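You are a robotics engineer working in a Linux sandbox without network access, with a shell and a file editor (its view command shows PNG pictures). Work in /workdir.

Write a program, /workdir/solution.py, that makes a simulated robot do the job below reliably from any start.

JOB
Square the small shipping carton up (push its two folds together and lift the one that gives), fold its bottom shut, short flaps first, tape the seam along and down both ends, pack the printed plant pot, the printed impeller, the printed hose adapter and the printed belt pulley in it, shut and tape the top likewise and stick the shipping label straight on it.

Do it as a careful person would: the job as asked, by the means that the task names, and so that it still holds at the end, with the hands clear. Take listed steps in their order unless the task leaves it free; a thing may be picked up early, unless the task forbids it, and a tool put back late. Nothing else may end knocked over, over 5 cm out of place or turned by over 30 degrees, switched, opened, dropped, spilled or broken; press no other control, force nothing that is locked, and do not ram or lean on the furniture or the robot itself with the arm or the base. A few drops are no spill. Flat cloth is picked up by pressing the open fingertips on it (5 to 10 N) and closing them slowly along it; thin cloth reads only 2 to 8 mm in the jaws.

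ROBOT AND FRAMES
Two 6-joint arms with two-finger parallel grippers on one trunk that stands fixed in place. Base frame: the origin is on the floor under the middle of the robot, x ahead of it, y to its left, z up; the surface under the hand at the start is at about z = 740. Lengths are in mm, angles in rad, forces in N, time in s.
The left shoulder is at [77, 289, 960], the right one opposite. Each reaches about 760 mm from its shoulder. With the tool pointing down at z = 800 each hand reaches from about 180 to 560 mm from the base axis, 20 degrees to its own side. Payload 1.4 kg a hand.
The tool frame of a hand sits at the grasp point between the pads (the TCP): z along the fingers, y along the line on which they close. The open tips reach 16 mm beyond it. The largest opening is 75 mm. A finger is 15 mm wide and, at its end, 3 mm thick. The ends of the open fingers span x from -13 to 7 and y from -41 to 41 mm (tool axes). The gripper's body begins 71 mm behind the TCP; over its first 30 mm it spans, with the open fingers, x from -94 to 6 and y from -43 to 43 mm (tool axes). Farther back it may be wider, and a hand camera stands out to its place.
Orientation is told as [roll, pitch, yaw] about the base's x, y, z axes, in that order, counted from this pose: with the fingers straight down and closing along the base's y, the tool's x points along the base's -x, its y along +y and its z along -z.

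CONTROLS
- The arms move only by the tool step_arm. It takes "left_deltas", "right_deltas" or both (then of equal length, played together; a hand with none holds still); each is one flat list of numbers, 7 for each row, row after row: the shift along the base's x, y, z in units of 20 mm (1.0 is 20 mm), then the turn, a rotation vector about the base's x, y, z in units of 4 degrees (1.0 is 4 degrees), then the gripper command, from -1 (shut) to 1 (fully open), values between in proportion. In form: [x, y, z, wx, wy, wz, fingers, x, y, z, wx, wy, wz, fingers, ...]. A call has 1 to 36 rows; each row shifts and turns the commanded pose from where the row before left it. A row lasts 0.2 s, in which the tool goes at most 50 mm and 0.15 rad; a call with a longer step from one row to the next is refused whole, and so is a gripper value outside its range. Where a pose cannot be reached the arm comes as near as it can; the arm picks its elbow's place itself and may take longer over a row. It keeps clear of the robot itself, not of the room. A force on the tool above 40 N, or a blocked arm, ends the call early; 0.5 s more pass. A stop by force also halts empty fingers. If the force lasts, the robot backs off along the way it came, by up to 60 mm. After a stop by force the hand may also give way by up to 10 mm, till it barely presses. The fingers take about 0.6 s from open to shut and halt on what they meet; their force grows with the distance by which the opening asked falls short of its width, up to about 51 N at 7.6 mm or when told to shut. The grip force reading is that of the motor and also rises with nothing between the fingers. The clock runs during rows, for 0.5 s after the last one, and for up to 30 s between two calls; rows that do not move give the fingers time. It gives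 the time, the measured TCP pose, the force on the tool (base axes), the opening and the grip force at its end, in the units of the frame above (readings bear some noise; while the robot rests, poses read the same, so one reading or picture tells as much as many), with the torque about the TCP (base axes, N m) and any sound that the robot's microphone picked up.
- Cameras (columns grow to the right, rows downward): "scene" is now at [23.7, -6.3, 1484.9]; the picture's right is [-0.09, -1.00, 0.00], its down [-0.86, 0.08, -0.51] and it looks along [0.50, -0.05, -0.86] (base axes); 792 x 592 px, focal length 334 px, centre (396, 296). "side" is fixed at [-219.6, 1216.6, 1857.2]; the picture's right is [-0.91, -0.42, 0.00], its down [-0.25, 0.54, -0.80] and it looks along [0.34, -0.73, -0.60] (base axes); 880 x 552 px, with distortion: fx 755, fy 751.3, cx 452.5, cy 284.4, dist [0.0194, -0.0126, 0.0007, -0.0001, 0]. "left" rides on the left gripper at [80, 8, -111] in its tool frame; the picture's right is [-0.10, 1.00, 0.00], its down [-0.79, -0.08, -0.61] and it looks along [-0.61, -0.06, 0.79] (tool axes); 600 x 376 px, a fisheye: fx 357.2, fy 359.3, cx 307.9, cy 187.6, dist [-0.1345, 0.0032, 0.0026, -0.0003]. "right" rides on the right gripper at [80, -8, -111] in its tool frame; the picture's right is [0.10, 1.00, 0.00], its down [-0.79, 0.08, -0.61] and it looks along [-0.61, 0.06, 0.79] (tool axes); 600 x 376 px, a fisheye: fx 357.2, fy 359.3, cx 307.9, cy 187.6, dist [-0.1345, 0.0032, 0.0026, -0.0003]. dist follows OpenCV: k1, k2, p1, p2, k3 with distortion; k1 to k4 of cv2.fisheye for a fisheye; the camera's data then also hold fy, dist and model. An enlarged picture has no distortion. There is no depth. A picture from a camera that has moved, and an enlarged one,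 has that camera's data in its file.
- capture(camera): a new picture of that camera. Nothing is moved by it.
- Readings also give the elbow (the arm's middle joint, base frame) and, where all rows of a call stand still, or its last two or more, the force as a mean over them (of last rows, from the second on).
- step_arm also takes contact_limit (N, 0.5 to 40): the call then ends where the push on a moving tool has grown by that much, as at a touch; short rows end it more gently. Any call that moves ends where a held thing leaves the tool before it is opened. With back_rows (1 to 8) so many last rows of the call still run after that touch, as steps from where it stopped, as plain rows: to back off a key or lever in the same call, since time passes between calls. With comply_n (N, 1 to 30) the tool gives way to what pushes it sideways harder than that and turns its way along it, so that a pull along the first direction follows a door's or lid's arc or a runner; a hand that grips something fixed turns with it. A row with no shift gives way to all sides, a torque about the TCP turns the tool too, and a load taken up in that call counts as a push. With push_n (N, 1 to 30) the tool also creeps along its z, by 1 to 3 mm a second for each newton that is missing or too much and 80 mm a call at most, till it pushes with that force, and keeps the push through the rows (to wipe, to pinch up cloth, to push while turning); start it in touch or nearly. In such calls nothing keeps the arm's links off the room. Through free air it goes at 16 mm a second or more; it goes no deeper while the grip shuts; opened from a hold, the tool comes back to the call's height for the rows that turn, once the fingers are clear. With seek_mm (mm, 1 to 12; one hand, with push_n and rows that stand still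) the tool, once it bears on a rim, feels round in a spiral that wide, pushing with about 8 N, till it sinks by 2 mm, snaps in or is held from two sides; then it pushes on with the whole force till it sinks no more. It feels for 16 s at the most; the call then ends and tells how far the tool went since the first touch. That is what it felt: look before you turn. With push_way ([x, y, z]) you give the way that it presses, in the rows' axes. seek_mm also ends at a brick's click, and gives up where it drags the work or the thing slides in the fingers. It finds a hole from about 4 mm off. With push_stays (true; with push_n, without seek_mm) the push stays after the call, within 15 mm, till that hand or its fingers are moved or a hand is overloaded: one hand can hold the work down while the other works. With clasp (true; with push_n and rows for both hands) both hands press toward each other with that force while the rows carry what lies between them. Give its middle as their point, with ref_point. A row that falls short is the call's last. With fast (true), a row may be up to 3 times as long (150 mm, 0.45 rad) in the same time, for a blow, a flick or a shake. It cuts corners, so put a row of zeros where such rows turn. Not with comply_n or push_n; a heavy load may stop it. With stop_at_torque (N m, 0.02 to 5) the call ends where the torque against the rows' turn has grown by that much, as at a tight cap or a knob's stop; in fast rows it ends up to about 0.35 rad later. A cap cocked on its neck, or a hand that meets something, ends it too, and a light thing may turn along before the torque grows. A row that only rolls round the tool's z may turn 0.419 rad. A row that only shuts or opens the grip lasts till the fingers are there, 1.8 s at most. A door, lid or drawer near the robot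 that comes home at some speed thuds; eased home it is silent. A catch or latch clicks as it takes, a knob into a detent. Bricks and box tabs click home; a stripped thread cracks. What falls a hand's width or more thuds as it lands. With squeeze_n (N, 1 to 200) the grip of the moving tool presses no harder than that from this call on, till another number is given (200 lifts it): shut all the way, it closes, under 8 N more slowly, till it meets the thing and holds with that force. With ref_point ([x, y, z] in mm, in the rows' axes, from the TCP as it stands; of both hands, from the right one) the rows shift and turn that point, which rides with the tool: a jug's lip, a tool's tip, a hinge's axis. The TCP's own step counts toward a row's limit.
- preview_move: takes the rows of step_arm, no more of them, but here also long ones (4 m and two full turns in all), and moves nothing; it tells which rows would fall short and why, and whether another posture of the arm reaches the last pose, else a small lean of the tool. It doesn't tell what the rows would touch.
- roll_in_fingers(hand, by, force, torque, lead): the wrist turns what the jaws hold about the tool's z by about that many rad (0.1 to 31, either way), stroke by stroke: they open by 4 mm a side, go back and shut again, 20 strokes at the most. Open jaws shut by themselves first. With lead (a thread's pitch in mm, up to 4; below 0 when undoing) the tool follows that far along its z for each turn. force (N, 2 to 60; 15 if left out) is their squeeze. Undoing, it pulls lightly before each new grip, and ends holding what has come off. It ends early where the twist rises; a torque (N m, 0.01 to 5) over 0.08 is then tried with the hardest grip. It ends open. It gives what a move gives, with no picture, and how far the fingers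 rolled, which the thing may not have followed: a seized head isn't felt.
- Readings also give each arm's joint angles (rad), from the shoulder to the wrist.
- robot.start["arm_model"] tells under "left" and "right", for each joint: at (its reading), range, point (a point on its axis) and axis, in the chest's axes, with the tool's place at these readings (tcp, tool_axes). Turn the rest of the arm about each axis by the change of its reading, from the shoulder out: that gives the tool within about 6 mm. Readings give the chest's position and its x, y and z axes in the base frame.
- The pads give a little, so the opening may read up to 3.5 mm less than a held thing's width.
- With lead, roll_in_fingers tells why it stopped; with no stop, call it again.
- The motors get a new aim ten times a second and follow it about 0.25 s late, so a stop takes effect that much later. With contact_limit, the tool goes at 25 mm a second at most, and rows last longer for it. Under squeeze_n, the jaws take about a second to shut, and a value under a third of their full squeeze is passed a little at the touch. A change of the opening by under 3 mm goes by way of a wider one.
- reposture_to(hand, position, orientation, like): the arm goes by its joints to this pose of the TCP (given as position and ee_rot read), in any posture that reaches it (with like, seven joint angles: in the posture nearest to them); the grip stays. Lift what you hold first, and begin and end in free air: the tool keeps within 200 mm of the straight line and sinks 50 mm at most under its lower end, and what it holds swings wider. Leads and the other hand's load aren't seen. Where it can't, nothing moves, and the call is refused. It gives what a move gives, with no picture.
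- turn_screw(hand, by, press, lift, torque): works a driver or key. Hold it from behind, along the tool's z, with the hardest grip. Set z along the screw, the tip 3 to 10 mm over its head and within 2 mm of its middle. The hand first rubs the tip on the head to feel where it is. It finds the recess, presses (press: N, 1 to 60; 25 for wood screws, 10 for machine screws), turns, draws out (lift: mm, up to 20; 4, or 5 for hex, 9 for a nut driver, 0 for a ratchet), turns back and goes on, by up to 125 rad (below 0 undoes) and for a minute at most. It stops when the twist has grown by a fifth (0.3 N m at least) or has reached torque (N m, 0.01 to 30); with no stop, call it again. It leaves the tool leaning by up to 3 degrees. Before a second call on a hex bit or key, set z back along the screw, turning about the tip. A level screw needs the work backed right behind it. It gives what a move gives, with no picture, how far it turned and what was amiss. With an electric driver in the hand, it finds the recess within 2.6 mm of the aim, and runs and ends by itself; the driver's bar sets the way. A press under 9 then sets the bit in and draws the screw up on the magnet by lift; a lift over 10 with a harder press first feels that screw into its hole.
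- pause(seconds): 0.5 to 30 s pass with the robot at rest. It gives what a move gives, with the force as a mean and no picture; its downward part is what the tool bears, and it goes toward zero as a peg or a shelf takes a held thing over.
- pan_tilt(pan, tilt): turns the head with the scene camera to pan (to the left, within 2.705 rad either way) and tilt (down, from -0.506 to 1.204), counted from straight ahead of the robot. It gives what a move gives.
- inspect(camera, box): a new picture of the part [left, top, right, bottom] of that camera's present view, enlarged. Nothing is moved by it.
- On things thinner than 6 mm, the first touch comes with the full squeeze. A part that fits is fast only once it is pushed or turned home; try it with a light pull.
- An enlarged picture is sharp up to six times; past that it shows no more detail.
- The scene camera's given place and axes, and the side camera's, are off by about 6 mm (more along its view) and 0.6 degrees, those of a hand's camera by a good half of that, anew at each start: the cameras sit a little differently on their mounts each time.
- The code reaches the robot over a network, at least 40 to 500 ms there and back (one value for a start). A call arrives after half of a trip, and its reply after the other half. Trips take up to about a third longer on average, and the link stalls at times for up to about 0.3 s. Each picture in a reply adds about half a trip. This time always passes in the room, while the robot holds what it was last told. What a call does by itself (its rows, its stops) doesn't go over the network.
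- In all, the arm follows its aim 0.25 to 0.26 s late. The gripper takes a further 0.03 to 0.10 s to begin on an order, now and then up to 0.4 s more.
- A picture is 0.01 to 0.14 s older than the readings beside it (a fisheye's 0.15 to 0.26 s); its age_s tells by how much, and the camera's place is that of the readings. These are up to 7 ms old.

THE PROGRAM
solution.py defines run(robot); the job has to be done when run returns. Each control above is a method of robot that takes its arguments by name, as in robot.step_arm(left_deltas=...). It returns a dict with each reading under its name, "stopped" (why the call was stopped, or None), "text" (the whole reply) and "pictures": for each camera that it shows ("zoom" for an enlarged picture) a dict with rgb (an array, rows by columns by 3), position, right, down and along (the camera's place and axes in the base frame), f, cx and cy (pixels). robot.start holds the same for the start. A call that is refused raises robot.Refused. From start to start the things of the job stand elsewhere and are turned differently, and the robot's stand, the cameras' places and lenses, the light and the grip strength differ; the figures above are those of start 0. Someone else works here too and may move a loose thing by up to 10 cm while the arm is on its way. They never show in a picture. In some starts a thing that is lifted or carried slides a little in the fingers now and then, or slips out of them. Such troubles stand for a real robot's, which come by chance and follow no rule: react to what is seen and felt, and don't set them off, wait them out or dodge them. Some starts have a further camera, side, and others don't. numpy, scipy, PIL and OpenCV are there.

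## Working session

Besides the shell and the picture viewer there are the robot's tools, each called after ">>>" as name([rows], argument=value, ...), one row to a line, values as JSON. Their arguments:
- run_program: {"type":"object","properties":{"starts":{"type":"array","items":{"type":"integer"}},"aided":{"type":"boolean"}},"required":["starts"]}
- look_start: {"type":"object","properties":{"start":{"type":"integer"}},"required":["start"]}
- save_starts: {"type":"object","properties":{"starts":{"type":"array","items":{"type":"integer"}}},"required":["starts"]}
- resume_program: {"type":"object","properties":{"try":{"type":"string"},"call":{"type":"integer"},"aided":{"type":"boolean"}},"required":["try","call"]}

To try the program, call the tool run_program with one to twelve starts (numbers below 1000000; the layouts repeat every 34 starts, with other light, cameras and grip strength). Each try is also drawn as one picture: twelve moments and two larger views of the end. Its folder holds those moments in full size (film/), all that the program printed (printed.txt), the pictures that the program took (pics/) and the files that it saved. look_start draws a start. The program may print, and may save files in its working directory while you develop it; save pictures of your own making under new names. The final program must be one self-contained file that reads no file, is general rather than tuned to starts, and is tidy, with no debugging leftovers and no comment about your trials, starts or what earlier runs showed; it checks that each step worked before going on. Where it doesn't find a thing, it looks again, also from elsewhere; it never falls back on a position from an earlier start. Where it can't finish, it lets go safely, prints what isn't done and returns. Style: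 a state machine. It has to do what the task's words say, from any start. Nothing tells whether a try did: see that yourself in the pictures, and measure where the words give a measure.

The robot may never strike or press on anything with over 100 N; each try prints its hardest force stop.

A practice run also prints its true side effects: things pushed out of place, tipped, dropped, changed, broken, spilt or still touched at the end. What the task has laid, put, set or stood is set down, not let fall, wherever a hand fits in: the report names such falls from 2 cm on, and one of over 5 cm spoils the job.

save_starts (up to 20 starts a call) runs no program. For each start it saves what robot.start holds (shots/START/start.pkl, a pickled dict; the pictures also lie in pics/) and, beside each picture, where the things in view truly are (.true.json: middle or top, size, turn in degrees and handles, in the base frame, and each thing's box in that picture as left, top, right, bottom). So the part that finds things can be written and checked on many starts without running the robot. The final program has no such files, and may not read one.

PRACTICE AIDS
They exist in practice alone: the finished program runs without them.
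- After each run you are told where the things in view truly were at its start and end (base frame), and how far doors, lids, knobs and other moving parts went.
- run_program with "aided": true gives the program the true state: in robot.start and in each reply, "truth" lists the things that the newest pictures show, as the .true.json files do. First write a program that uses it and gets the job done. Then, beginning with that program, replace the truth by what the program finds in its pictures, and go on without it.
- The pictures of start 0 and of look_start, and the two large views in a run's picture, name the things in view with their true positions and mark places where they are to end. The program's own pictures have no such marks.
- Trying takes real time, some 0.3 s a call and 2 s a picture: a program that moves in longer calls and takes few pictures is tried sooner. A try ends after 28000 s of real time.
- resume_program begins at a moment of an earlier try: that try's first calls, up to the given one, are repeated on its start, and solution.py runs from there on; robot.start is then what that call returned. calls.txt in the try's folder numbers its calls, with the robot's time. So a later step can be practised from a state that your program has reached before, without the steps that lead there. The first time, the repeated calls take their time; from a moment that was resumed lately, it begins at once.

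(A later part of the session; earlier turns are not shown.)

```bash
cd /workdir && sed -n 1,420p src/60_job.py
```

```text
# ---------------------------------------------------------------- the job

STEPS = ("square the carton up", "fold its bottom shut", "tape its bottom", "pack the parts", "fold its top shut", "tape its top",
         "put the tape gun back", "stick the label on")
MOST_VISITS = {"make_room": 8, "turn_over": 10, "pack": 14, "recover": 16}          # 5 for any other state

Carried = namedtuple("Carried", "hand part spot tilt")


def together(aims_of, values):
    """Lists of aims for both hands, one for each value."""
    return {hand: [aims_of(hand, value) for value in values] for hand in HANDS}


class Job:
    """The state machine. A state does one step and returns the name of the next one."""

    def __init__(self, robot):
        self.arms = Arms(robot)
        self.eyes = Eyes(robot, self.arms)
        self.scene = Scene()
        self.plan = self.gun_home = None
        self.state = self.retry = "survey"
        self.visits = Counter()
        self.undone = list(STEPS)
        self.top = UPSIDE_DOWN          # the height of the face that is being shut
        self.hold = None                # how the left hand holds the long flaps down
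        self.grip = None                # how the right hand holds the gun
        self.carried = None             # the part that a hand holds
        self.skew = None                # how the left hand holds the label
        self.fallen_in = None           # a part that left the hand over the carton
        self.packed = []

    def run(self):
        while self.state != "done":
            self.step()
        print("Not done: " + "; ".join(self.undone) if self.undone else "The job is done.")

    def step(self):
        """Runs one state. After trouble the job recovers and goes on at self.retry, by default that same state."""
        state = self.state
        self.visits[state, self.top] += 1
        if self.visits[state, self.top] > MOST_VISITS.get(state, 5):
            state = "give_up"
        if state != "recover":
            self.retry = state
        try:
            self.state = getattr(self, state)()
        except Trouble as trouble:
            print(f"{state}: {trouble}")
            self.state = "recover"

    def finished(self, step):
        self.undone = [other for other in self.undone if other != step]

    # ------------------------------------------------------------ when something goes wrong

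    def recover(self):
        self.let_go()
        for part in PARTS if self.plan else ():
            if part not in self.scene.parts and part not in self.packed:
                self.look_for_lost(part)
        return self.retry

    def give_up(self):
        """Leaves the hands free and the gun where it was found."""
        self.hold = None
        for tidy_up in (self.let_go, self.return_label, self.let_go) + (self.return_gun, self.let_go) * 2 * bool(self.gun_home):
            with suppress(Trouble):
                tidy_up()
        return "done"

    def return_label(self):
        if self.skew is not None:
            over = label_aim(Spot(*self.scene.feeder.at(20)[:2], self.scene.feeder.yaw), LABEL_HEIGHT + 20, self.skew, 35)
            self.travel(left=over.shifted(70 * Z))
            self.arms.move(8, left=over)
            self.skew = self.arms.burden["left"] = None

    def let_go(self):
        """Draws the hands back, puts down what they still hold and brings them to rest."""
        arms = self.arms
        arms.pause(1.5)
        if self.grip and arms.width("right") < 10:
            self.grip = arms.burden["right"] = None
        if self.carried and arms.width(self.carried.hand) < 10:
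            self.fallen_in = self.carried.part if self.over_carton(arms.pose(self.carried.hand).tip, 10) else None
            self.carried = arms.burden[self.carried.hand] = None
        if self.skew is not None and arms.width("left") < .12:
            self.skew = arms.burden["left"] = None
        hands = ("right",) if self.hold else HANDS
        if self.hold:
            arms.move(8, left=self.hold)
        for hand in hands:
            with suppress(Trouble):
                self.draw_back(hand)
        if self.grip:
            self.lay_gun(self.plan.parking)
        if self.carried:
            self.stand_part(self.carried.spot)
        for hand in hands:
            self.rest(hand)
            arms.resync(hand)

    def draw_back(self, hand):
        """Frees the fingers of a sheet that they pinch, or lifts the hand off the work and out of the carton."""
        arms, here = self.arms, self.arms.pose(hand)
        if norm(here.position - rest_aim(hand).position) < 40:
            return
        if not arms.burden[hand] and arms.opening[hand] == SHUT and .12 < arms.width(hand) < 6:
            arms.move(8, **{hand: here})
            arms.fingers(hand, 22)
            arms.move(15, **{hand: here.back(70)})
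        else:
            rim = TABLE + self.scene.carton_size[1][2] if self.over_carton(here.tip, -5) else TABLE
            arms.move(12, **{hand: [here.back(10), here.back(10).shifted(max(45, rim + 35 - here.tip[2]) * Z)]})

    def look_for_lost(self, part):
        """A part that has left the hand is on the table, or in the carton if it was over that."""
        try:
            self.look_for_part(part)
        except Trouble:
            if part != self.fallen_in:
                raise
        if self.retry == "pack" and (part not in self.scene.parts or self.over_carton(self.scene.parts[part].origin, 20)):
            self.scene.parts.pop(part, None)
            self.packed.append(part)

    def over_carton(self, point, margin):
        carton = self.scene.carton
        return carton is not None and (np.abs((point - carton.origin) @ carton.axes)[:2] < vec(END, FLANK) + margin).all()

    # ------------------------------------------------------------ moving and looking

    def travel(self, without=None, speed=36, **goals):
        if clearance(Sweep(goals.items()).spheres, self.scene.fixed_boxes()) < -6:
            raise Trouble("something stands where the hand is to go")
        table = [table_box(self.scene.bench)] if self.scene.bench else []
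        self.arms.travel(self.scene.boxes(without) + table, speed, **goals)

    def rest(self, *hands):
        self.travel(**{hand: rest_aim(hand) for hand in hands})

    def search(self, what, finder):
        """Looks for a thing from straight ahead, then with the head turned, then from the resting hands."""
        found = finder(self.eyes.overview())
        for pan in () if found else (-.45, .45, 0):
            view = self.eyes.view(self.eyes.picture(pan, 1.05))
            found = found or finder(view)
        for hand in HANDS:
            if not found and not self.arms.burden[hand] and self.arms.pose(hand).position[2] > 1150:
                found = finder(self.eyes.from_hand(hand))
        if not found:
            raise Trouble(f"the {what} was not found")
        return found

    def look_for_gun(self):
        rough = self.search("tape gun", lambda view: find_gun(view, self.scene.bench))
        self.scene.gun = find_gun(self.eyes.close_up(rough.at(0, 0, 30), 260), self.scene.bench) or rough

    def without_gun(self, view):
        """Strikes the gun out of a view, since it has the colours of the carton and of a part."""
        view.hide([box.corners() for box in gun_boxes(self.scene.gun)] if self.scene.gun else [])
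        return view

    def look_for_part(self, part, view=None):
        def finder(view):
            return find_part(self.without_gun(view), part, self.scene.bench)

        self.scene.parts[part] = view and finder(view) or self.search(part.name, finder)

    def look_for_label(self):
        bench = self.scene.bench
        label = find_label(self.eyes.close_up(bench.at(270, 150, 60), 330), bench) or self.search("label", lambda view: find_label(view, bench))
        self.scene.feeder = Spot(*label.at(-LABEL_AHEAD)[:2], label.yaw)
        return label

    def carton_view(self, height=80):
        """A close-up of the carton, with other things of its colours struck out."""
        view = self.eyes.close_up(self.scene.carton.at(0, 0, height), 320)
        view.hide(board_pictures(self.scene.board, 16) if self.scene.board else [])
        return self.without_gun(view)

    def look_at_carton(self, shape, *extra, least=.75):
        """Updates the carton's spot and gives the shape's extra values."""
        view = self.carton_view()
        spot, values, quality = fit_carton(view, self.scene.carton, shape, extra)
        if quality < .88 or spot.off(self.scene.carton)[0] > 20:
            spot, values, quality = max((spot, values, quality), fit_carton(view, self.scene.carton, shape, extra, 100), key=lambda fit: fit[2])
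        if quality < least:
            raise Trouble("the carton does not look as it should")
        self.scene.carton = spot
        return values

    # ------------------------------------------------------------ getting ready

    def survey(self):
        scene = self.scene
        self.travel(**{hand: rest_aim(hand).opened(SHUT) for hand in HANDS})
        view = self.eyes.calibrate()
        scene.bench = find_bench(view) or self.search("table", find_bench)
        scene.carton = find_flat(view, scene.bench) or self.search("carton", lambda other: find_flat(other, scene.bench))
        self.look_for_gun()
        self.look_for_label()
        for part in PARTS:
            self.look_for_part(part, view)
        view.hide([scene.carton.put(corners(FLAT_LOW, FLAT_HIGH))])
        scene.board = find_board(view, scene.bench)
        self.plan = Plan(scene)
        return "make_room"

    def make_room(self):
        """Sets aside the parts that stand where the work is to be done."""
        for part in PARTS:
            self.set_aside(part)
        return "align"

    def set_aside(self, part):
        """Moves a part to a better spot, if it needs one."""
        hand, spot = self.plan.better_spot(part)
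        if spot:
            self.pick(hand, part, TILTS)
            self.stand_part(spot)
            self.rest(hand)

    def stand_part(self, spot):
        """Stands the part that is carried on the table."""
        hand, part, _, tilt = self.carried
        way, _, _ = best_grasp(hand, part, spot, (tilt,), self.scene.boxes())
        self.travel(**{hand: part_aim(part, spot, way, tilt, 60)})
        self.set_down(hand, part_aim(part, spot, way, tilt, 10))
        self.scene.parts[part] = spot
        self.arms.move(**{hand: part_aim(part, spot, way, tilt, 75)})

    def reach_round(self, hand, aim_of, spot, refine, thing):
        """Brings the open fingers round a thing, by the hand's camera and by the feel of the table.

        aim_of(spot) is the grip on it. Gives that grip as it turned out, or None where the thing is not at the spot.
        """
        arms = self.arms
        self.travel(**{hand: aim_of(spot).shifted(66 * Z)})
        seen = refine(self.eyes.from_hand(hand), spot, None)
        if seen and 15 < seen.off(spot)[0] < 45:
            spot = seen
            self.travel(thing, **{hand: aim_of(spot).shifted(66 * Z)})
            seen = refine(self.eyes.from_hand(hand), spot, None)
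        if not seen or seen.off(spot)[0] > 15:
            return None
        spot = Spot(*(spot.origin + .6 * (seen.origin - spot.origin - arms.beyond(hand, arms.aim[hand])))[:2], spot.yaw)
        grip = aim_of(spot)
        low = grip.shifted((TABLE + 14 - grip.tip[2]) * Z)
        arms.move(15, **{hand: [low.shifted(40 * Z), low.shifted(10 * Z)]})
        height = 14 - arms.touch(**{hand: (low, -Z)})[hand] - 7 * abs(grip.axes[2, 0])
        arms.move(**{hand: grip.shifted((height + 5) * Z)})
        seen = refine(self.eyes.from_hand(hand), spot, height)
        if not seen or seen.off(spot)[0] > 25:
            arms.move(15, **{hand: low.shifted(60 * Z)})
            return None
        grip = aim_of(seen).shifted((height + 3) * Z)
        arms.move(8, **{hand: grip})
        arms.settle(hand)
        return grip

    def pick(self, hand, part, tilts):
        """Picks a part up, with the tool leaning by one of the tilts."""
        arms, scene, spot = self.arms, self.scene, self.scene.parts[part]
        way, tilt, _ = best_grasp(hand, part, spot, tilts, scene.boxes(part))
        try:
            grip = self.reach_round(hand, lambda at: part_aim(part, at, way, tilt, opening=WIDE), spot,
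                                    lambda view, at, height: refine_part(view, part, at, height), part)
        finally:
            del scene.parts[part]
        if not grip:
            raise Trouble(f"the {part.name} was not under the hand")
        self.carried, arms.burden[hand] = Carried(hand, part, spot, tilt), part_burden(part, tilt)
        arms.fingers(hand, SHUT, 22)
        arms.move(15, **{hand: grip.shifted(70 * Z).opened(SHUT)})
        self.check_carried()

    def check_carried(self):
        if self.arms.width(self.carried.hand) < 10:
            raise Trouble(f"the {self.carried.part.name} is not in the hand")

    def set_down(self, hand, aim):
        """Lowers a part from just above till it stands, and lets go."""
        arms = self.arms
        arms.move(12, **{hand: aim.shifted(8 * Z)})
        depth = arms.touch(**{hand: (aim, -Z)})[hand]
        arms.move(**{hand: aim.shifted((1 - depth) * Z)})
        self.check_carried()
        self.carried = arms.burden[hand] = None
        arms.fingers(hand, min(WIDE, arms.width(hand) + 12))

    def look_for_flat(self):
        self.scene.carton = self.search("flat carton", lambda view: find_flat(view, self.scene.bench))
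        self.scene.carton_size = (FLAT_LOW, FLAT_HIGH)
        return self.scene.carton

    def slide(self, goal, aim_of, height, shape):
        """Slides the carton over the table, under a fingertip of each hand."""
        arms, start = self.arms, self.scene.carton
        self.travel(**{hand: aim_of(hand, start, height + 35) for hand in HANDS})
        self.check_carton(shape)
        depths = arms.touch(**{hand: (aim_of(hand, start, height + 2), -Z) for hand in HANDS})

        def dragging(hand, share):
            aim, ahead = (aim_of(hand, start.towards(goal, s), height + 2 - depths[hand]) for s in (share, share + .01))
            return aim.pushing(-5 * Z + (2.2 * unit(ahead.tip - aim.tip) if share else 0))

        arms.move(8, **together(dragging, np.linspace(0, 1, 2 + int(start.off(goal)[1] / 8))))
        self.scene.carton = goal
        arms.move(12, **together(lambda hand, lift: aim_of(hand, goal, height + lift), (4, 40)))
        self.rest(*HANDS)

    def align(self):
        """Slides the flat carton to where it can be squared."""
        flat, goal = self.look_for_flat(), self.plan.squaring
        distance, angle = flat.off(goal)
        if self.plan.squaring_cost(flat) < self.plan.squaring_cost(goal) + 100 * self.visits["align", self.top] or distance < 8 and angle < 3:
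            return "square"
        self.slide(goal, drag_aim, 10, [corners(FLAT_LOW, FLAT_HIGH)])
        return "align"

    def check_carton(self, bodies):
        """Makes sure, with the hands already near, that the carton is still where it was seen."""
        view, carton = self.carton_view(40), self.scene.carton
        here, _, quality = fit_carton(view, carton, lambda: bodies)
        if quality < .85:
            here = max((here, _, quality), fit_carton(view, carton, lambda: bodies, (), 100), key=lambda fit: fit[2])[0]
        distance, angle = here.off(carton)
        if distance > 16 or angle > 8:
            self.scene.carton = here
            raise Trouble("the carton has been moved")

    # ------------------------------------------------------------ squaring and turning the carton

    def pin(self, flat):
        """Wedges the left fingertips in between the near flaps, while the right ones keep the carton from sliding."""
        arms = self.arms
        depths = arms.touch(left=(pin_aim(flat, -108, 18), -Z), right=(hold_aim(flat, 18), -Z))
        upper, hold = 18 - depths["left"], hold_aim(flat, 18 - depths["right"]).pushing(-15 * Z)
        for below in (6, 8, 4.5, 9):
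            arms.move(10, left=[pin_aim(flat, -112, upper + 14), pin_aim(flat, -148, upper + 10), pin_aim(flat, -148, upper - below + 1)], right=[hold] * 3)
            error = arms.beyond("left", pin_aim(flat, -148, upper - below))[2]
            arms.move(4, left=pin_aim(flat, -117, upper - below - .5 * error))
            across = (arms.pose("left").tip - flat.origin) @ flat.across
            arms.move(4, left=pin_aim(flat, across, upper - 8).pushing(3 * flat.across - 10 * Z))
            if 6.5 < TABLE + upper - arms.pose("left").tip[2] < 13:
                return pin_aim(flat, across, upper - 8)
            arms.move(10, left=pin_aim(flat, -148, upper + 10))
        raise Trouble("the fingertips did not get in between the flaps")

    def square(self):
        """Pins the lower wall by its flap, and feels for the fold that gives."""
        arms, flat, self.retry = self.arms, self.scene.carton, "align"
        self.travel(left=pin_aim(flat, -108, 45), right=hold_aim(flat, 45))
        self.check_carton([corners(FLAT_LOW, FLAT_HIGH)])
        pin = self.pin(flat).pushing(3 * flat.across - 15 * Z)
        arms.move(left=[pin] * 2, right=[hold_aim(flat, 45), fold_aim(flat, 0, 170, 40)])
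        height = 9 - arms.touch(right=(fold_aim(flat, 0, 167, 6), -Z))["right"]
        arms.move(8, right=fold_aim(flat, 0, 165, height))
        depth = arms.touch(right=(fold_aim(flat, 0, 156, height), flat.along))["right"]
        stages = [(angle, 152 - angle / 18) for angle in (0, 0, 5, 10, 20, 35, 50, 70, 90, 105, 120, 135, 137)]
        return self.raise_fold(pin, Spot(*flat.at(depth - 4)[:2], flat.yaw), height, stages, 8)

    def raise_fold(self, pin, flat, height, stages, seconds):
        """Pushes the end wall up, by (angle, radius), and holds it well past square, since it springs back."""
        arms, radius, self.retry = self.arms, stages[-1][1], "stand_up"

        def raising(hand, stage):
            angle = stage[0]
            way = np.interp(angle, (15, 50), (1, sin(angle))) * (flat.along - .38 * flat.across) + min(0, cos(angle)) * Z
            push = np.interp(angle, (10, 45, 120, 135), (7, 2.5, 2.5, 3.5)) * way
            return pin.pushing(-.8 * level(push)) if hand == "left" else fold_aim(flat, *stage, height).pushing(push)

        self.scene.carton_size = (vec(-END, -TUBE, 0), vec(END, TUBE, 2 * FLANK))
        arms.move(7, **together(raising, stages))
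        arms.pause(seconds)
        arms.move(12, left=[pin] * 5, right=[fold_aim(flat, angle, radius + 5, height) for angle in (125, 110, 95, 80)] + [fold_aim(flat, 62, 177, height)])
        arms.move(15, left=[pin.free().shifted(10 * Z), pin_aim(flat, -144, 42)], right=[fold_aim(flat, 55, 190)] * 2)
        self.rest(*HANDS)
        return "stand_up"

    def look_at_lying_carton(self):
        """Gives the angle at which its end walls stand."""
        view = self.carton_view()
        fits = [fit_carton(view, self.scene.carton, lambda angle: [lying_shape(angle)], [skew], 50) for skew in (10, 50, 90)]
        spot, (skew,), quality = max(fits, key=lambda fit: fit[2])
        if quality < .75:
            raise Trouble("the carton does not look as it should")
        self.scene.carton = spot
        return skew

    def square_again(self):
        """Pins the carton that stands open but leans, and pushes it past square once more."""
        arms, skew, self.retry = self.arms, self.look_at_lying_carton(), "stand_up"
        flat = self.scene.carton
        self.travel(left=pin_aim(flat, -144, 42), right=fold_aim(flat, skew - 20, 175))
        arms.move(12, left=pin_aim(flat, -112, 22), right=fold_aim(flat, skew - 15, 125))
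        height = 8 - arms.touch(left=(pin_aim(flat, -112, 8), -Z))["left"]
        pin = pin_aim(flat, -112, height).pushing(3 * flat.across - 15 * Z)
        return self.raise_fold(pin, flat, 3, [(angle, 125) for angle in (skew - 12, *steps(skew - 12, 138, 15))], min(10, 92 - skew))

    def clasp(self, quarter, shape):
        """Takes the carton by its end walls between both hands, which first feel how high it is.

        Gives a function for a hand's aim from then on, with the arguments of clasp_aim but for the quarter.
        """
        arms, carton, rise, gap = self.arms, self.scene.carton, dict.fromkeys(HANDS, 0), 0

        def holding(hand, spot, share, lift=0, away=0, force=0):
            return clasp_aim(hand, spot, quarter, share, lift + rise[hand], gap + away, force)

        if quarter.above:
            self.travel(**{hand: feeling_aim(hand, carton, quarter, 40) for hand in HANDS})
            self.check_carton(shape)
            rise = {hand: -depth for hand, depth in arms.touch(**{hand: (feeling_aim(hand, carton, quarter, 4), -Z) for hand in HANDS}).items()}
            arms.move(15, **{hand: [feeling_aim(hand, carton, quarter, 18 + rise[hand]), holding(hand, carton, 0, quarter.above + 20, 24).opened(SHUT),
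                                    holding(hand, carton, 0, 0, 24)] for hand in HANDS})
        else:
```

```bash
cd /workdir && sed -n 421,830p src/60_job.py
```

```text
            self.travel(**{hand: holding(hand, carton, 0, 0, 26) for hand in HANDS})
            self.check_carton(shape)
        gap = 2 - sum(arms.touch(**{hand: (holding(hand, carton, 0, 0, 2), -SIDE[hand] * carton.along) for hand in HANDS}).values()) / 2
        return holding

    def unclasp(self, holding, share):
        carton = self.scene.carton = self.plan.square_on
        self.arms.move(10, **together(lambda hand, away: holding(hand, carton, share, 0, away), (0, 28)))
        self.rest(*HANDS)

    def quarter_turn(self, quarter, shape):
        """Swings the carton's near side up between both hands, and sets it down square on."""
        start, holding = self.scene.carton, self.clasp(quarter, shape)

        def turning(hand, stage):
            return holding(hand, start.towards(self.plan.square_on, min(1, 1.6 * stage[0])), *stage, 0, 5.5)

        self.scene.carton_size = (vec(-END, -TUBE, 0), vec(END, TUBE, 2 * TUBE))
        self.arms.move(9, 4, **together(turning, [(0, 0), (0, 15)] + [(share, 18) for share in steps(0, 1, .17)]))
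        self.arms.move(5, **together(turning, [(1, -5)]))
        self.unclasp(holding, 1)

    def stand_up(self):
        """Stands the squared carton on one of its open ends."""
        self.scene.carton, posture = find_posture(self.carton_view(), self.scene.carton, 204, 204)
        if posture == "open":
            self.scene.carton_size = (vec(-END, -FLANK, 0), vec(END, FLANK, 2 * TUBE))
            self.finished("square the carton up")
            return "fold_short_flaps"
        skew = self.look_at_lying_carton()
        if skew < 82:
            return "align" if skew < 15 else "square_again"
        self.quarter_turn(STAND_UP, [lying_shape(skew)])
        return "stand_up"

    def look_at_open_carton(self, short):
        """Gives the shape of the standing carton, whose short flaps are folded in by an angle, and its long flaps' angles."""
        near, far = self.look_at_carton(lambda *long: standing_shape(self.top, (short, short, *long)), 0, 0)
        return standing_shape(self.top, (short, short, near, far)), near, far

    def face_open_carton(self, short):
        """As look_at_open_carton, but shoves the carton back first if it has strayed from its station."""
        seen = self.look_at_open_carton(short)
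        start, goal = self.scene.carton, self.plan.square_on
        if start.off(goal)[0] < 42 and start.off(goal)[1] < 14:
            return seen
        holding = self.clasp(SHOVE, seen[0])
        self.arms.move(8, 3, **together(lambda hand, share: holding(hand, start.towards(goal, share), 0, 0, 0, 4), np.linspace(0, 1, 5)))
        self.unclasp(holding, 0)
        return self.look_at_open_carton(short)

    # ------------------------------------------------------------ shutting a face

    def fold_short_flaps(self):
        """Folds both short flaps in, well past level, since they spring back."""
        arms, top = self.arms, self.top
        first, last = 0 if top == UPSIDE_DOWN else -15, 165
        shape, _, _ = self.face_open_carton(first)
        carton = self.scene.carton
        self.travel(**{hand: short_flap_aim(hand, carton, top, first, 35) for hand in HANDS})
        self.check_carton(shape)
        arms.move(10, **together(lambda hand, angle: short_flap_aim(hand, carton, top, angle, 0, 1.5 + angle / 66), range(first, last + 1, 15)))
        if max(norm(arms.beyond(hand, arms.aim[hand])) for hand in HANDS) > 22:
            raise Trouble("the short flaps did not go down")
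        arms.pause(8 if top == UPSIDE_DOWN else 15)
        arms.move(15, **together(lambda hand, angle: short_flap_aim(hand, carton, top, angle), range(last - 15, 59, -15)))
        arms.move(**{hand: short_flap_aim(hand, carton, top, 45, 50) for hand in HANDS})
        self.rest(*HANDS)
        return "fold_long_flaps" if self.gun_home else "fetch_gun"

    def fetch_gun(self):
        """Lays the gun down near by, turned so that it can be taken up the way in which it works."""
        self.look_for_gun()
        self.carry_gun(self.plan.parking)
        return "fold_long_flaps"

    def carry_gun(self, spot):
        self.take_gun(best_gun_grip([self.scene.gun, spot], self.scene.boxes("gun")))
        self.lay_gun(spot)
        self.rest("right")

    def take_gun(self, grip):
        arms, scene = self.arms, self.scene
        aim = self.reach_round("right", lambda spot: gun_grip_aim(spot, grip, 0, 60), scene.gun, refine_gun, "gun")
        if not aim:
            raise Trouble("the tape gun was not under the hand")
        if not 17 < arms.fingers("right", SHUT) < 27:
            arms.fingers("right", 60)
            raise Trouble("the tape gun was not gripped")
        self.gun_home = self.gun_home or scene.gun
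        self.grip, arms.burden["right"], scene.gun = grip, gun_burden(grip), None
        arms.move(10, right=aim.shifted(75 * Z).opened(SHUT))

    def lay_gun(self, spot):
        arms = self.arms
        self.travel(speed=26, right=gun_grip_aim(spot, self.grip, 70))
        arms.move(12, right=gun_grip_aim(spot, self.grip, 15))
        arms.move(5, right=gun_grip_aim(spot, self.grip, 0))
        arms.burden["right"] = None
        arms.move(5, right=gun_grip_aim(spot, self.grip, -1))
        arms.fingers("right", 56)
        arms.move(18, right=gun_grip_aim(spot, self.grip, 80))
        self.grip, self.scene.gun = None, spot

    def draw_carton(self, start, goal, far):
        """Draws the open carton over the table by its far flap, which the left hand pinches."""
        self.arms.move(10, 3, left=[pinch_aim(start.towards(goal, share), self.top, far, 4, -1) for share in np.linspace(0, 1, 6)]
                       + [pinch_aim(goal, self.top, far)])
        self.scene.carton = goal

    def fold_long_flaps(self):
        """Draws the carton round by its far flap, folds both long flaps and leaves the left hand holding them down."""
        arms, top, goal = self.arms, self.top, self.plan.taping
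        shape, _, far = self.look_at_open_carton(90)
        start = self.scene.carton
        start = start.turned(max(0, SQUARE_ON + 2 - start.yaw), start.at(80, FLANK))
        self.travel(left=pinch_aim(start, top, far, opening=50).back(70))
        self.check_carton(shape)
        arms.move(15, left=pinch_aim(start, top, far))
        if not 1.2 < arms.fingers("left", SHUT) < 6:
            arms.fingers("left", 40)
            arms.move(15, left=arms.aim["left"].back(70))
            raise Trouble("the far flap was not gripped")
        self.draw_carton(start, goal, far)
        self.look_at_open_carton(90)
        carton = self.scene.carton
        pinch = pinch_aim(goal, top, far)

        def folding(hand, angle):
            push = near_flap_aim(carton, top, angle, 0, np.interp(angle, (0, 80, 90), (1, 6, 10)))
            force, at = push.loads[0]
            return push if hand == "right" else pinch.pushing(-(force @ carton.across) * carton.across, at).pushing(-5 * Z, carton.at(30))

        self.travel(right=near_flap_aim(carton, top, 0, 40))
        self.fold_near_flap(folding, carton, far)
        most = next((angle for angle in (76, 70, 64) if Sweep([("left", pinch_aim(carton, top, angle))]).cost([]) < 150), 58)
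        self.retry = "refold_long_flaps"
        arms.move(8, 4, left=[pinch_aim(carton, top, angle, 0, 5) for angle in steps(0, most, 13)])
        arms.pause(4)
        free = most - 31
        arms.move(8, 4, left=[pinch_aim(carton, top, most - 16, 0, 3), pinch_aim(carton, top, free)])
        arms.fingers("left", 22)
        arms.move(15, left=pinch_aim(carton, top, free).back(75))
        return self.hold_long_flaps(free - 8)

    def fold_near_flap(self, folding, carton, far):
        """Where a short flap that has risen again is in the near flap's way, the carton goes back to have that folded."""
        arms = self.arms
        for angles in (range(0, 51, 10), range(60, 91, 10)):
            arms.move(8, 4, **together(folding, angles))
            if norm(arms.beyond("right", arms.aim["right"])) > 21:
                self.retry = "fold_short_flaps"
                arms.move(12, left=pinch_aim(carton, self.top, far), right=arms.pose("right").back(50))
                self.rest("right")
                self.draw_carton(carton, self.plan.square_on.turned(5, self.plan.square_on.origin), far)
                raise Trouble("the near flap did not go down")

    def hold_long_flaps(self, far):
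        """Presses the far flap down from an angle; the left fingers then span the seam, and relieve the right hand."""
        arms, carton, top = self.arms, self.scene.carton, self.top
        self.scene.carton_size = (vec(-END, -FLANK, 0), vec(END, FLANK, top + 60))
        over = straddle_aim(carton, top, far, 8)
        self.travel(left=over.shifted(45 * Z))
        arms.move(12, left=over)
        arms.move(6, left=[straddle_aim(carton, top, angle, 0, np.interp(angle, (far, 90), (1, 7))) for angle in steps(far, 90, 9)])
        off = near_flap_aim(carton, top, 90)
        arms.move(8, left=straddle_aim(carton, top).pushing(-20 * Z), right=off.shifted(4 * Z))
        if not -16 < arms.beyond("left", arms.aim["left"])[2] < 14:
            raise Trouble("the long flaps did not go down")
        arms.move(right=off.shifted(12 * Z).back(60))
        self.scene.carton_size, self.hold = (vec(-END, -FLANK, 0), vec(END, FLANK, top)), arms.aim["left"]
        self.rest("right")
        self.finished("fold its bottom shut" if top == UPSIDE_DOWN else "fold its top shut")
        return "tape"

    def refold_long_flaps(self):
        """Presses the long flaps down again after the hands have had to let go of them."""
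        far, = self.look_at_carton(lambda angle: standing_shape(self.top, (90, 90, 70, angle)), 60)
        if far < 28:
            return "fold_long_flaps"
        self.scene.carton_size = (vec(-END, -FLANK, 0), vec(END, FLANK, self.top + 60))
        self.travel(right=near_flap_aim(self.scene.carton, self.top, 20, 40))
        self.arms.move(8, 4, right=[near_flap_aim(self.scene.carton, self.top, angle, 0, angle / 18) for angle in range(20, 91, 10)])
        return self.hold_long_flaps(min(far, 70) - 8)

    def look_at_shut_carton(self):
        self.look_at_carton(lambda: standing_shape(self.top))
        return self.scene.carton

    def tape(self):
        """Rolls the tape up the right end, along the seam and down the left end, and cuts it."""
        arms, top = self.arms, self.top
        carton = self.look_at_shut_carton()
        t, hold = carton.along, self.hold
        self.look_for_gun()
        self.take_gun(REVERSED_GRIP)
        grip = self.grip

        def roller(along, up, pitch, force=0 * Z):
            return roller_aim(carton, grip, along, top + up, pitch, force)

        def press(force, stages, **left):
            """Rolls from stage to stage, and takes the place where the roller bears at each as its true one."""
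            nonlocal grip
            arms.sounds.clear()
            for stage in stages:
                for _ in range(2):
                    aim = roller(*stage, force)
                    arms.move(6, 4, right=aim, **left)
                    error = arms.beyond("right", aim, aim.loads[0][1]) @ unit(force) * unit(force)
                    grip = grip._replace(position=grip.position + error @ aim.axes @ grip.axes.T)
                    if norm(error) < 6:
                        break
                if norm(error) > 14:
                    raise Trouble("the roller did not bear on the carton")
            if not any("rip" in sound for sound in arms.sounds):
                raise Trouble("no tape came off the roll")

        self.travel(speed=26, right=roller(-160, -52, -15))
        arms.pause(.5)
        grip = refine_grip(self.eyes.close_up(carton.at(-170, 0, top + 20), 220), arms.pose("right"), grip) or grip
        arms.move(8, right=roller(-135, -52, -15))
        press(7 * t, [(-125, -52, -15), (-125, -17, -15)], left=hold.pushing(-4 * t))
        arms.move(6, right=roller(-135, -17, -15), left=hold)
        arms.move(8, right=[roller(-135, 22, -15), roller(-104, 20, -15)])
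        press(-9 * Z, [(-104, 12, -15), (-41, 12, -15)])
        self.hold, self.retry = None, "refold_long_flaps"
        arms.move(10, left=[hold.free(), hold.free().shifted(68 * Z + 40 * t)])
        self.rest("left")
        press(-9 * Z, [(25, 12, 5), (65, 12, 28), (99, 12, 48)])
        pitch = 45 + top / 10
        arms.move(8, right=[roller(99, 12, 48), roller(101, 28, 50), roller(138, 24, 55), roller(140, -15, pitch)])
        self.travel(left=steady_aim(carton, top + 12).back(30))
        depth = arms.touch(left=(steady_aim(carton, top + 3), -Z))["left"]
        steady = steady_aim(carton, top + 3 - depth, 15)
        arms.move(8, left=steady, right=roller(133, -15, pitch))
        press(-7 * t, [(125, -15, pitch), (125, -58, pitch - 5)], left=steady.pushing(3.5 * t))
        self.retry = "check_tape"
        arms.move(6, right=roller(141, -50, pitch - 5), left=steady)
        arms.move(15, left=[steady.free(), steady.shifted(12 * Z).back(40)])
        self.rest("left")
        arms.move(10, right=[roller(150, -20, 50), roller(160, 60, 35)])
        self.lay_gun(self.plan.parking)
        self.rest("right")
        return "check_tape"

    def check_tape(self):
        self.retry = "refold_long_flaps"
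        carton = self.look_at_shut_carton()
        if taped_share(self.carton_view(), carton, self.top) < .8:
            raise Trouble("the tape does not cover the seam")
        self.finished("tape its bottom" if self.top == UPSIDE_DOWN else "tape its top")
        return "turn_over" if self.top == UPSIDE_DOWN else "return_gun"

    def turn_over(self):
        """Brings the carton round to where both hands can take it, and turns it by quarters till it is open at the top."""
        scene, goal = self.scene, self.plan.square_on
        scene.carton, name = find_posture(self.carton_view(), scene.carton, 168, 168)
        low, high, quarter = POSTURES[name]
        scene.carton_size, shape = (low, high), [corners(low, high)]
        self.look_at_carton(lambda: shape)
        if name == "open":
            self.top = UPRIGHT
            return "spread_flaps"
        if scene.carton.off(goal)[0] > 40 or scene.carton.off(goal)[1] > 12:
            self.slide(goal, slide_aim, high[2], shape)
        else:
            self.quarter_turn(quarter, shape)
        return "turn_over"

    # ------------------------------------------------------------ packing

    def spread_flaps(self):
        """Folds the short top flaps outward, to let the hands in."""
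        arms = self.arms
        shape, _, _ = self.face_open_carton(0)
        carton = self.scene.carton
        self.travel(**{hand: spread_aim(hand, carton, 0, 22, 0, 120) for hand in HANDS})
        self.check_carton(shape)
        arms.move(12, **{hand: spread_aim(hand, carton, 0, 22) for hand in HANDS})
        arms.move(8, **together(lambda hand, angle: spread_aim(hand, carton, angle, 0, .8 + angle / 12), (0, 12, 24, 36)))
        arms.pause(4)
        arms.move(12, **together(lambda hand, stage: spread_aim(hand, carton, *stage), [(20,), (5,), (0, 10, 0, 120)]))
        self.scene.carton_size = (vec(-END - 20, -FLANK, 0), vec(END + 20, FLANK, UPRIGHT + FLAP))
        self.rest(*HANDS)
        return "pack"

    def pack(self):
        """Stands the next part on the carton's floor."""
        arms, part = self.arms, next((part for part in PARTS if part not in self.packed), None)
        if not part:
            self.finished("pack the parts")
            return "fold_short_flaps"
        hand, slot = part.hand, SLOTS[part]
        shape, near, far = self.face_open_carton(-SPREAD)
        carton = self.scene.carton
        if best_grasp(hand, part, self.scene.parts[part], (slot.tilt,), self.scene.boxes(part))[2] > 500:
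            self.set_aside(part)
        self.pick(hand, part, (slot.tilt,))
        middle = FLAP * (sin(near) - sin(far)) / 2
        way_in = [slot_aim(part, carton, slot.entry, middle, height) for height in (200, 120, 75)]
        self.travel(speed=28, **{hand: way_in[0]})
        arms.settle(hand)
        self.check_carton(shape)
        self.check_carried()
        arms.move(12, **{hand: way_in[1:] + [slot_aim(part, carton, slot.entry, 0, slot.height + 8), slot_aim(part, carton, slot.along, slot.across, slot.height)]})
        self.set_down(hand, slot_aim(part, carton, slot.along, slot.across, 10))
        self.packed.append(part)
        clear = [slot_aim(part, carton, slot.along, .85 * slot.across, 42), slot_aim(part, carton, slot.entry, .3 * slot.across, 66)]
        arms.move(15, **{hand: clear + way_in[::-1]})
        self.rest(hand)
        return "pack"

    # ------------------------------------------------------------ finishing

    def return_gun(self):
        self.look_for_gun()
        distance, angle = self.scene.gun.off(self.gun_home or self.scene.gun)
        if distance < 22 and angle < 14:
            self.finished("put the tape gun back")
            return "fetch_label"
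        self.carry_gun(self.gun_home)
        return "return_gun"

    def fetch_label(self):
        """Pinches the label's free end and peels it off its feeder."""
        arms, label = self.arms, self.look_for_label()
        skew, tilt = best_label_grip(label, self.scene.boxes("feeder"))
        for depth in (16, 23, 30):
            grip = label_aim(label, LABEL_HEIGHT, skew, tilt, depth)
            self.travel(left=grip.back(depth + 28).opened(36))
            arms.settle("left")
            arms.move(8, left=arms.aim["left"].shifted((depth + 28) * grip.axes[:, 2]))
            if arms.fingers("left", SHUT) > .15:
                break
            arms.fingers("left", 36)
            arms.move(10, left=grip.back(depth + 28))
        else:
            raise Trouble("the label was not gripped")
        arms.move(6, left=[grip.shifted(back * label.along + up * Z) for back, up in ((18, 8), (60, 32), (85, 85))])
        self.skew, self.retry, arms.burden["left"] = skew, "stick_label", label_burden(skew)
        arms.move(12, left=grip.shifted(85 * label.along + 130 * Z))
        return "stick_label"

    def stick_label(self):
        """Checks how the label hangs, lays it on the carton, and presses it on from its far end as the left hand lets go."""
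        if self.skew is None:
            return "fetch_label"
        arms, carton, skew = self.arms, self.look_at_shut_carton(), self.skew

        def holding(spot, height, back=0, tilt=35):
            return label_aim(Spot(*spot.at(back)[:2], spot.yaw), UPRIGHT + height, skew, tilt)

        shown = Spot(*self.eyes.camera.on_level(self.eyes.camera.pixels(carton.at(0, 0, UPRIGHT)), TABLE + UPRIGHT + 65)[:2], carton.yaw)
        self.travel(speed=22, left=holding(shown, 85, 0, 5))
        self.check_carton(standing_shape(UPRIGHT))
        seen = refine_label(self.eyes.close_up(carton.at(0, 0, UPRIGHT), 170), carton, shown, 86, 5)
        if not seen:
            raise Trouble("the label is not in the hand")
        goal = label_goal(carton)
        askew = wrap(seen.yaw - shown.yaw)
        held = Spot(*(goal.origin + shown.origin - seen.origin)[:2], goal.yaw).turned(np.clip(askew, -1.5, 1.5) - askew, goal.origin)
        arms.move(10, 4, left=[holding(held, 110, 0, 20), holding(held, 100)])
        arms.move(5, left=holding(held, 19))
        self.skew, arms.burden["left"], self.retry = None, None, "smooth_label"
        label = self.look_at_label() or goal
        with suppress(Trouble):
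            self.travel(right=smoothing_aim(label, -38, UPRIGHT + 40))
            self.smooth(label, -38, 8)
        arms.fingers("left", 8)
        arms.move(4, left=[holding(held, *stage) for stage in ((21, 12), (33, 22, 40), (48, 32, 45), (68, 42, 50), (103, 50, 55))])
        self.rest("left")
        arms.move(10, right=[arms.aim["right"].free(), arms.aim["right"].free().shifted(35 * Z)])
        return "smooth_label"

    def look_at_label(self):
        carton = self.scene.carton
        return refine_label(self.eyes.close_up(carton.at(0, 0, UPRIGHT), 170), carton, label_goal(carton))

    def smooth_label(self):
        arms = self.arms
        self.rest("right")
        self.look_at_carton(lambda: standing_shape(UPRIGHT), least=.6)
        label = self.look_at_label()
        if not label:
            raise Trouble("the label is not on the carton")
        self.travel(right=smoothing_aim(label, 0, UPRIGHT + 35))
        for along in (0, 38):
            arms.move(10, right=smoothing_aim(label, along, UPRIGHT + 30))
            self.smooth(label, along, 7)
            arms.move(10, right=[arms.aim["right"].free(), arms.aim["right"].free().shifted(35 * Z)])
        self.rest("right")
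        label = self.look_at_label()
        if not label:
            raise Trouble("the label did not stay on the carton")
        if label.off(self.scene.carton)[1] < 8:
            self.finished("stick the label on")
        return "done"

    def smooth(self, label, along, force):
        height = UPRIGHT + 4 - self.arms.touch(right=(smoothing_aim(label, along, UPRIGHT + 4), -Z))["right"]
        self.arms.move(8, right=smoothing_aim(label, along, height, force))


def run(robot):
    Job(robot).run()
```

```bash
cd /workdir && cat src/50_plan.py
```

```text
# ---------------------------------------------------------------- where to work

class Sweep:
    """The room that some poses take up, with the carton's or the gun's own, and how near they come to the arms' limits."""

    def __init__(self, poses, *clouds):
        self.reach, spheres = 999, []
        for hand, aim, *burden in poses:
            q, spare = joints(hand, aim)
            self.reach = min(self.reach, spare)
            spheres.append(arm_spheres(hand, q, aim.opening or SHUT, *burden))
        self.spheres = np.vstack(spheres + list(clouds))

    def cost(self, obstacles, room=22, trunk_room=14):
        return shortfall(self.reach, 35) + shortfall(clearance(self.spheres, TRUNK), trunk_room) + shortfall(clearance(self.spheres, obstacles), room)


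def shortfall(value, wanted):
    return max(0, wanted - value) ** 2


def cheapest(cost, candidates):
    costs = [cost(candidate) for candidate in candidates]
    return candidates[int(np.argmin(costs))], min(costs)


def squaring_sweep(flat):
    poses = [("left", pin_aim(flat, -140, 0))] + [("right", fold_aim(flat, angle)) for angle in (30, 90, 135)]
    poses += [("right", fold_aim(flat, 0, 163)), ("right", hold_aim(flat, 5))] + [(hand, clasp_aim(hand, flat, STAND_UP, 0, 0, 20)) for hand in HANDS]
    leaning_wall = [cloud(flat, (END + rise, -TUBE, rise), (END + rise, TUBE, rise)) for rise in (25, 50, 75, 105)]
    return Sweep(poses, cloud(flat, FLAT_LOW, FLAT_HIGH), *leaning_wall)


def square_on_sweep(carton):
    poses = [("left", pinch_aim(carton, top, opening=50).back(back)) for top in (UPRIGHT, UPSIDE_DOWN) for back in (0, 60)]
    for hand in HANDS:
        poses += [(hand, clasp_aim(hand, carton, quarter, share, lift, gap)) for quarter in (STAND_UP, LAY_DOWN, SET_UPRIGHT)
                  for share, lift, gap in ((0, 0, 22), (.4, 15, 0), (1, 15, 0), (1, 0, 22))]
        poses += [(hand, short_flap_aim(hand, carton, UPSIDE_DOWN, angle)) for angle in (0, 160)]
    poses += [(part.hand, slot_aim(part, carton, SLOTS[part].entry, 0, height)) for part in (ADAPTER, POT) for height in (75, 200)]
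    return Sweep(poses, cloud(carton, (-END, -TUBE, 0), (END, TUBE, 2 * FLANK)))


def taping_sweep(carton):
    poses = [(hand, slide_aim(hand, carton, UPSIDE_DOWN + 30)) for hand in HANDS]
    for top in (UPRIGHT, UPSIDE_DOWN):
        poses += [("left", pinch_aim(carton, top, 66)), ("left", straddle_aim(carton, top, 90, 80)), ("left", steady_aim(carton, top))]
        poses += [("right", roller_aim(carton, REVERSED_GRIP, along, top + up, pitch), gun_burden(REVERSED_GRIP))
                  for along, up, pitch in ((-145, -50, -15), (-135, 20, -15), (98, 7, 15), (124, -50, 52), (150, 40, 40))]
    return Sweep(poses, cloud(carton, (-END, -FLANK, 0), (END, FLANK, UPSIDE_DOWN)))


def gun_sweep(gun, grips):
    poses = [("right", gun_grip_aim(gun, grip, lift, 56)) for grip in grips for lift in (0, 70)]
    return Sweep(poses, gun.put(GUN_SPHERES + vec(0, 0, GUN_HALF, 0)))


def best_gun_grip(spots, obstacles):
    """The plain grip that suits the gun at all of some spots."""
    return PLAIN_GRIPS[cheapest(lambda tilt: tilt + sum(gun_sweep(spot, [PLAIN_GRIPS[tilt]]).cost(obstacles) for spot in spots), list(PLAIN_GRIPS))[0]]


def part_sweep(hand, part, spot, way, tilt):
    aim = part_aim(part, spot, way, tilt, opening=WIDE)
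    return Sweep([(hand, aim), (hand, aim.shifted(70 * Z))])


def best_grasp(hand, part, spot, tilts, obstacles):
    """The way and tilt for picking up a part, and what they cost."""
    natural = azimuth(outward(hand, spot.origin))

    def cost(choice):
        return part_sweep(hand, part, spot, heading(natural + choice[0]), choice[1]).cost(obstacles, 16, 30) + (choice[0] / 20) ** 2 + choice[1] / 5

    (turn, tilt), least = cheapest(cost, [(turn, tilt) for turn in range(-105, 106, 15) for tilt in tilts])
    return heading(natural + turn), tilt, least


def best_label_grip(label, obstacles):
    """The angle to the label's length and the tilt at which the left hand takes it best."""
    def cost(choice):
        grip = label_aim(label, LABEL_HEIGHT, *choice, opening=36)
        poses = [("left", aim) for aim in (grip, grip.back(40), grip.shifted(70 * label.along + 60 * Z))]
        return Sweep(poses).cost(obstacles, 10, 30) + (choice[0] / 3) ** 2 + (choice[1] / 2) ** 2

    return cheapest(cost, [(skew, tilt) for skew in range(-50, 51, 5) for tilt in (10, 20, 30, 40, 50)])[0]


class Plan:
    """Spots for squaring the carton, for two-handed work, for taping, and for laying the gun down in between."""

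    def __init__(self, scene):
        self.scene = scene
        self.fixed = scene.fixed_boxes()
        self.parts = [part_box(part, spot) for part, spot in scene.parts.items()]
        self.grips = (best_gun_grip([scene.gun], self.fixed), REVERSED_GRIP)
        home = gun_boxes(scene.gun)
        self.square_on = self.station(square_on_sweep, SQUARE_ON, Spot(425, 0, 0), FLANK + 15, self.fixed + home)
        self.taping = self.station(taping_sweep, ASLANT, Spot(450, -80, 0), 130, self.fixed)
        self.squaring = self.station(squaring_sweep, SQUARE_ON, scene.carton, 135, self.fixed + home)
        if self.squaring_cost(scene.carton) < self.squaring_cost(self.squaring) + 60:
            self.squaring = scene.carton
        self.later = np.vstack([square_on_sweep(self.square_on).spheres, taping_sweep(self.taping).spheres])
        self.parking = self.parking_spot()

    def inland(self, point):
        """How far a point lies behind the table's front edge."""
        return (point - self.scene.bench.origin) @ self.scene.bench.along

    def in_the_way(self, spheres, room=14):
        return sum(120 for box in self.parts if clearance(spheres, [box]) < room)

    def station_cost(self, sweep_of, spot, inland, obstacles):
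        sweep = sweep_of(spot)
        return sweep.cost(obstacles) + self.in_the_way(sweep.spheres) + 3 * shortfall(self.inland(spot.origin), inland)

    def squaring_cost(self, flat):
        return self.station_cost(squaring_sweep, flat, 135, self.fixed + gun_boxes(self.scene.gun)) + shortfall(8, abs(wrap(flat.yaw - SQUARE_ON)))

    def station(self, sweep_of, yaw, liked, inland, obstacles):
        def cost(spot):
            return self.station_cost(sweep_of, spot, inland, obstacles) + (spot.off(liked)[0] / 12) ** 2

        best = cheapest(cost, [Spot(x, y, yaw) for x in range(390, 520, 30) for y in range(-180, 121, 40)])[0]
        return cheapest(cost, [Spot(best.x + x, best.y + y, yaw) for x in range(-20, 21, 8) for y in (-20, 0, 20)])[0]

    def parking_cost(self, gun):
        if min(self.inland(gun.at(along)) for along in (-130, 130)) < 25 or clearance(gun.put(GUN_SPHERES + vec(0, 0, GUN_HALF, 0)), self.fixed) < 5:
            return 1e6
        sweep = gun_sweep(gun, self.grips)
        carton = Box(self.taping, (-END, -FLANK, 0), (END, FLANK, UPSIDE_DOWN))
        return sweep.cost(self.fixed + [carton]) + self.in_the_way(sweep.spheres, 28) + shortfall(clearance(self.later, gun_boxes(gun)), 22)

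    def parking_spot(self):
        spots = [Spot(x, y, yaw) for x in range(260, 621, 45) for y in range(-540, -259, 45) for yaw in (*range(-130, -50, 15), *range(45, 125, 15))]
        best = cheapest(self.parking_cost, spots)[0]
        return cheapest(self.parking_cost, [Spot(best.x + x, best.y + y, best.yaw + yaw) for x in range(-24, 25, 12)
                                            for y in range(-24, 25, 12) for yaw in (-7, 0, 7)])[0]

    def busy(self):
        """Spheres for all the room that the work will need."""
        flat = self.scene.carton
        dragged = [cloud(flat.towards(self.squaring, share), FLAT_LOW, FLAT_HIGH) for share in np.linspace(0, 1, 6)]
        turned = [cloud(self.square_on.towards(self.taping, share), (-END, -FLANK, 0), (END, FLANK, 10)) for share in (.3, .6)]
        return np.vstack([self.later, squaring_sweep(self.squaring).spheres, *dragged, *turned,
                          gun_sweep(self.parking, self.grips).spheres, gun_sweep(self.scene.gun, self.grips[:1]).spheres])

    def part_cost(self, part, spot, busy):
        """How badly a part at a spot hinders the work, or is out of reach when its turn comes."""
        others = [part_box(other, at) for other, at in self.scene.parts.items() if other != part]
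        carton = Box(self.square_on, (-END - 35, -FLANK, 0), (END + 35, FLANK, UPSIDE_DOWN))
        grasp = best_grasp(part.hand, part, spot, (SLOTS[part].tilt,), self.fixed + others + gun_boxes(self.parking) + [carton])[2]
        return grasp + 4 * shortfall(clearance(busy, [part_box(part, spot)]), 16)

    def better_spot(self, part):
        """The hand that should move a part before the work begins, and to which spot; that is None where it can stay."""
        busy, spot, bench = self.busy(), self.scene.parts[part], self.scene.bench
        present = self.part_cost(part, spot, busy)
        if present < 200:
            return part.hand, None
        now = self.scene.boxes(without=part)
        grasps = {hand: best_grasp(hand, part, spot, TILTS, now) for hand in HANDS}
        hand = min(HANDS, key=lambda side: grasps[side][2] + 400 * (side != part.hand))
        spots = [Spot(*bench.at(ahead, right)[:2], 0) for ahead in range(42, 400, 28) for right in range(20, 960, 28)]
        spots = [s for s in spots if clearance(np.r_[s.at(0, 0, 20), 27][None], now) > 22
                 and all(190 < norm(level(s.origin - (60, 300 * SIDE[side], 0))) < (560 if side == part.hand else 645) for side in (hand, part.hand))]
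        spots = sorted(spots, key=lambda s: 4 * shortfall(clearance(busy, [part_box(part, s)]), 25) + s.off(spot)[0] / 10)[:25]
        if not spots:
            return hand, None
        best, cost = cheapest(lambda s: self.part_cost(part, s, busy) + best_grasp(hand, part, s, grasps[hand][1:2], now)[2] + s.off(spot)[0] / 10, spots)
        return hand, best if cost < present - 40 else None


class Scene:
    """Where the things are, as last seen or left."""

    def __init__(self):
        self.bench = self.board = self.feeder = self.gun = self.carton = None
        self.carton_size = (FLAT_LOW, FLAT_HIGH)
        self.parts = {}

    def fixed_boxes(self, without=None):
        boxes = room_boxes(self.bench) if self.bench else []
        boxes += [board_box(self.board)] if self.board else []
        return boxes + (feeder_boxes(self.feeder) if self.feeder and without != "feeder" else [])

    def boxes(self, without=None):
        boxes = self.fixed_boxes(without) + [part_box(part, spot) for part, spot in self.parts.items() if part != without]
        boxes += gun_boxes(self.gun) if self.gun and without != "gun" else []
        return boxes + ([Box(self.carton, *self.carton_size)] if self.carton and without != "carton" else [])
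```

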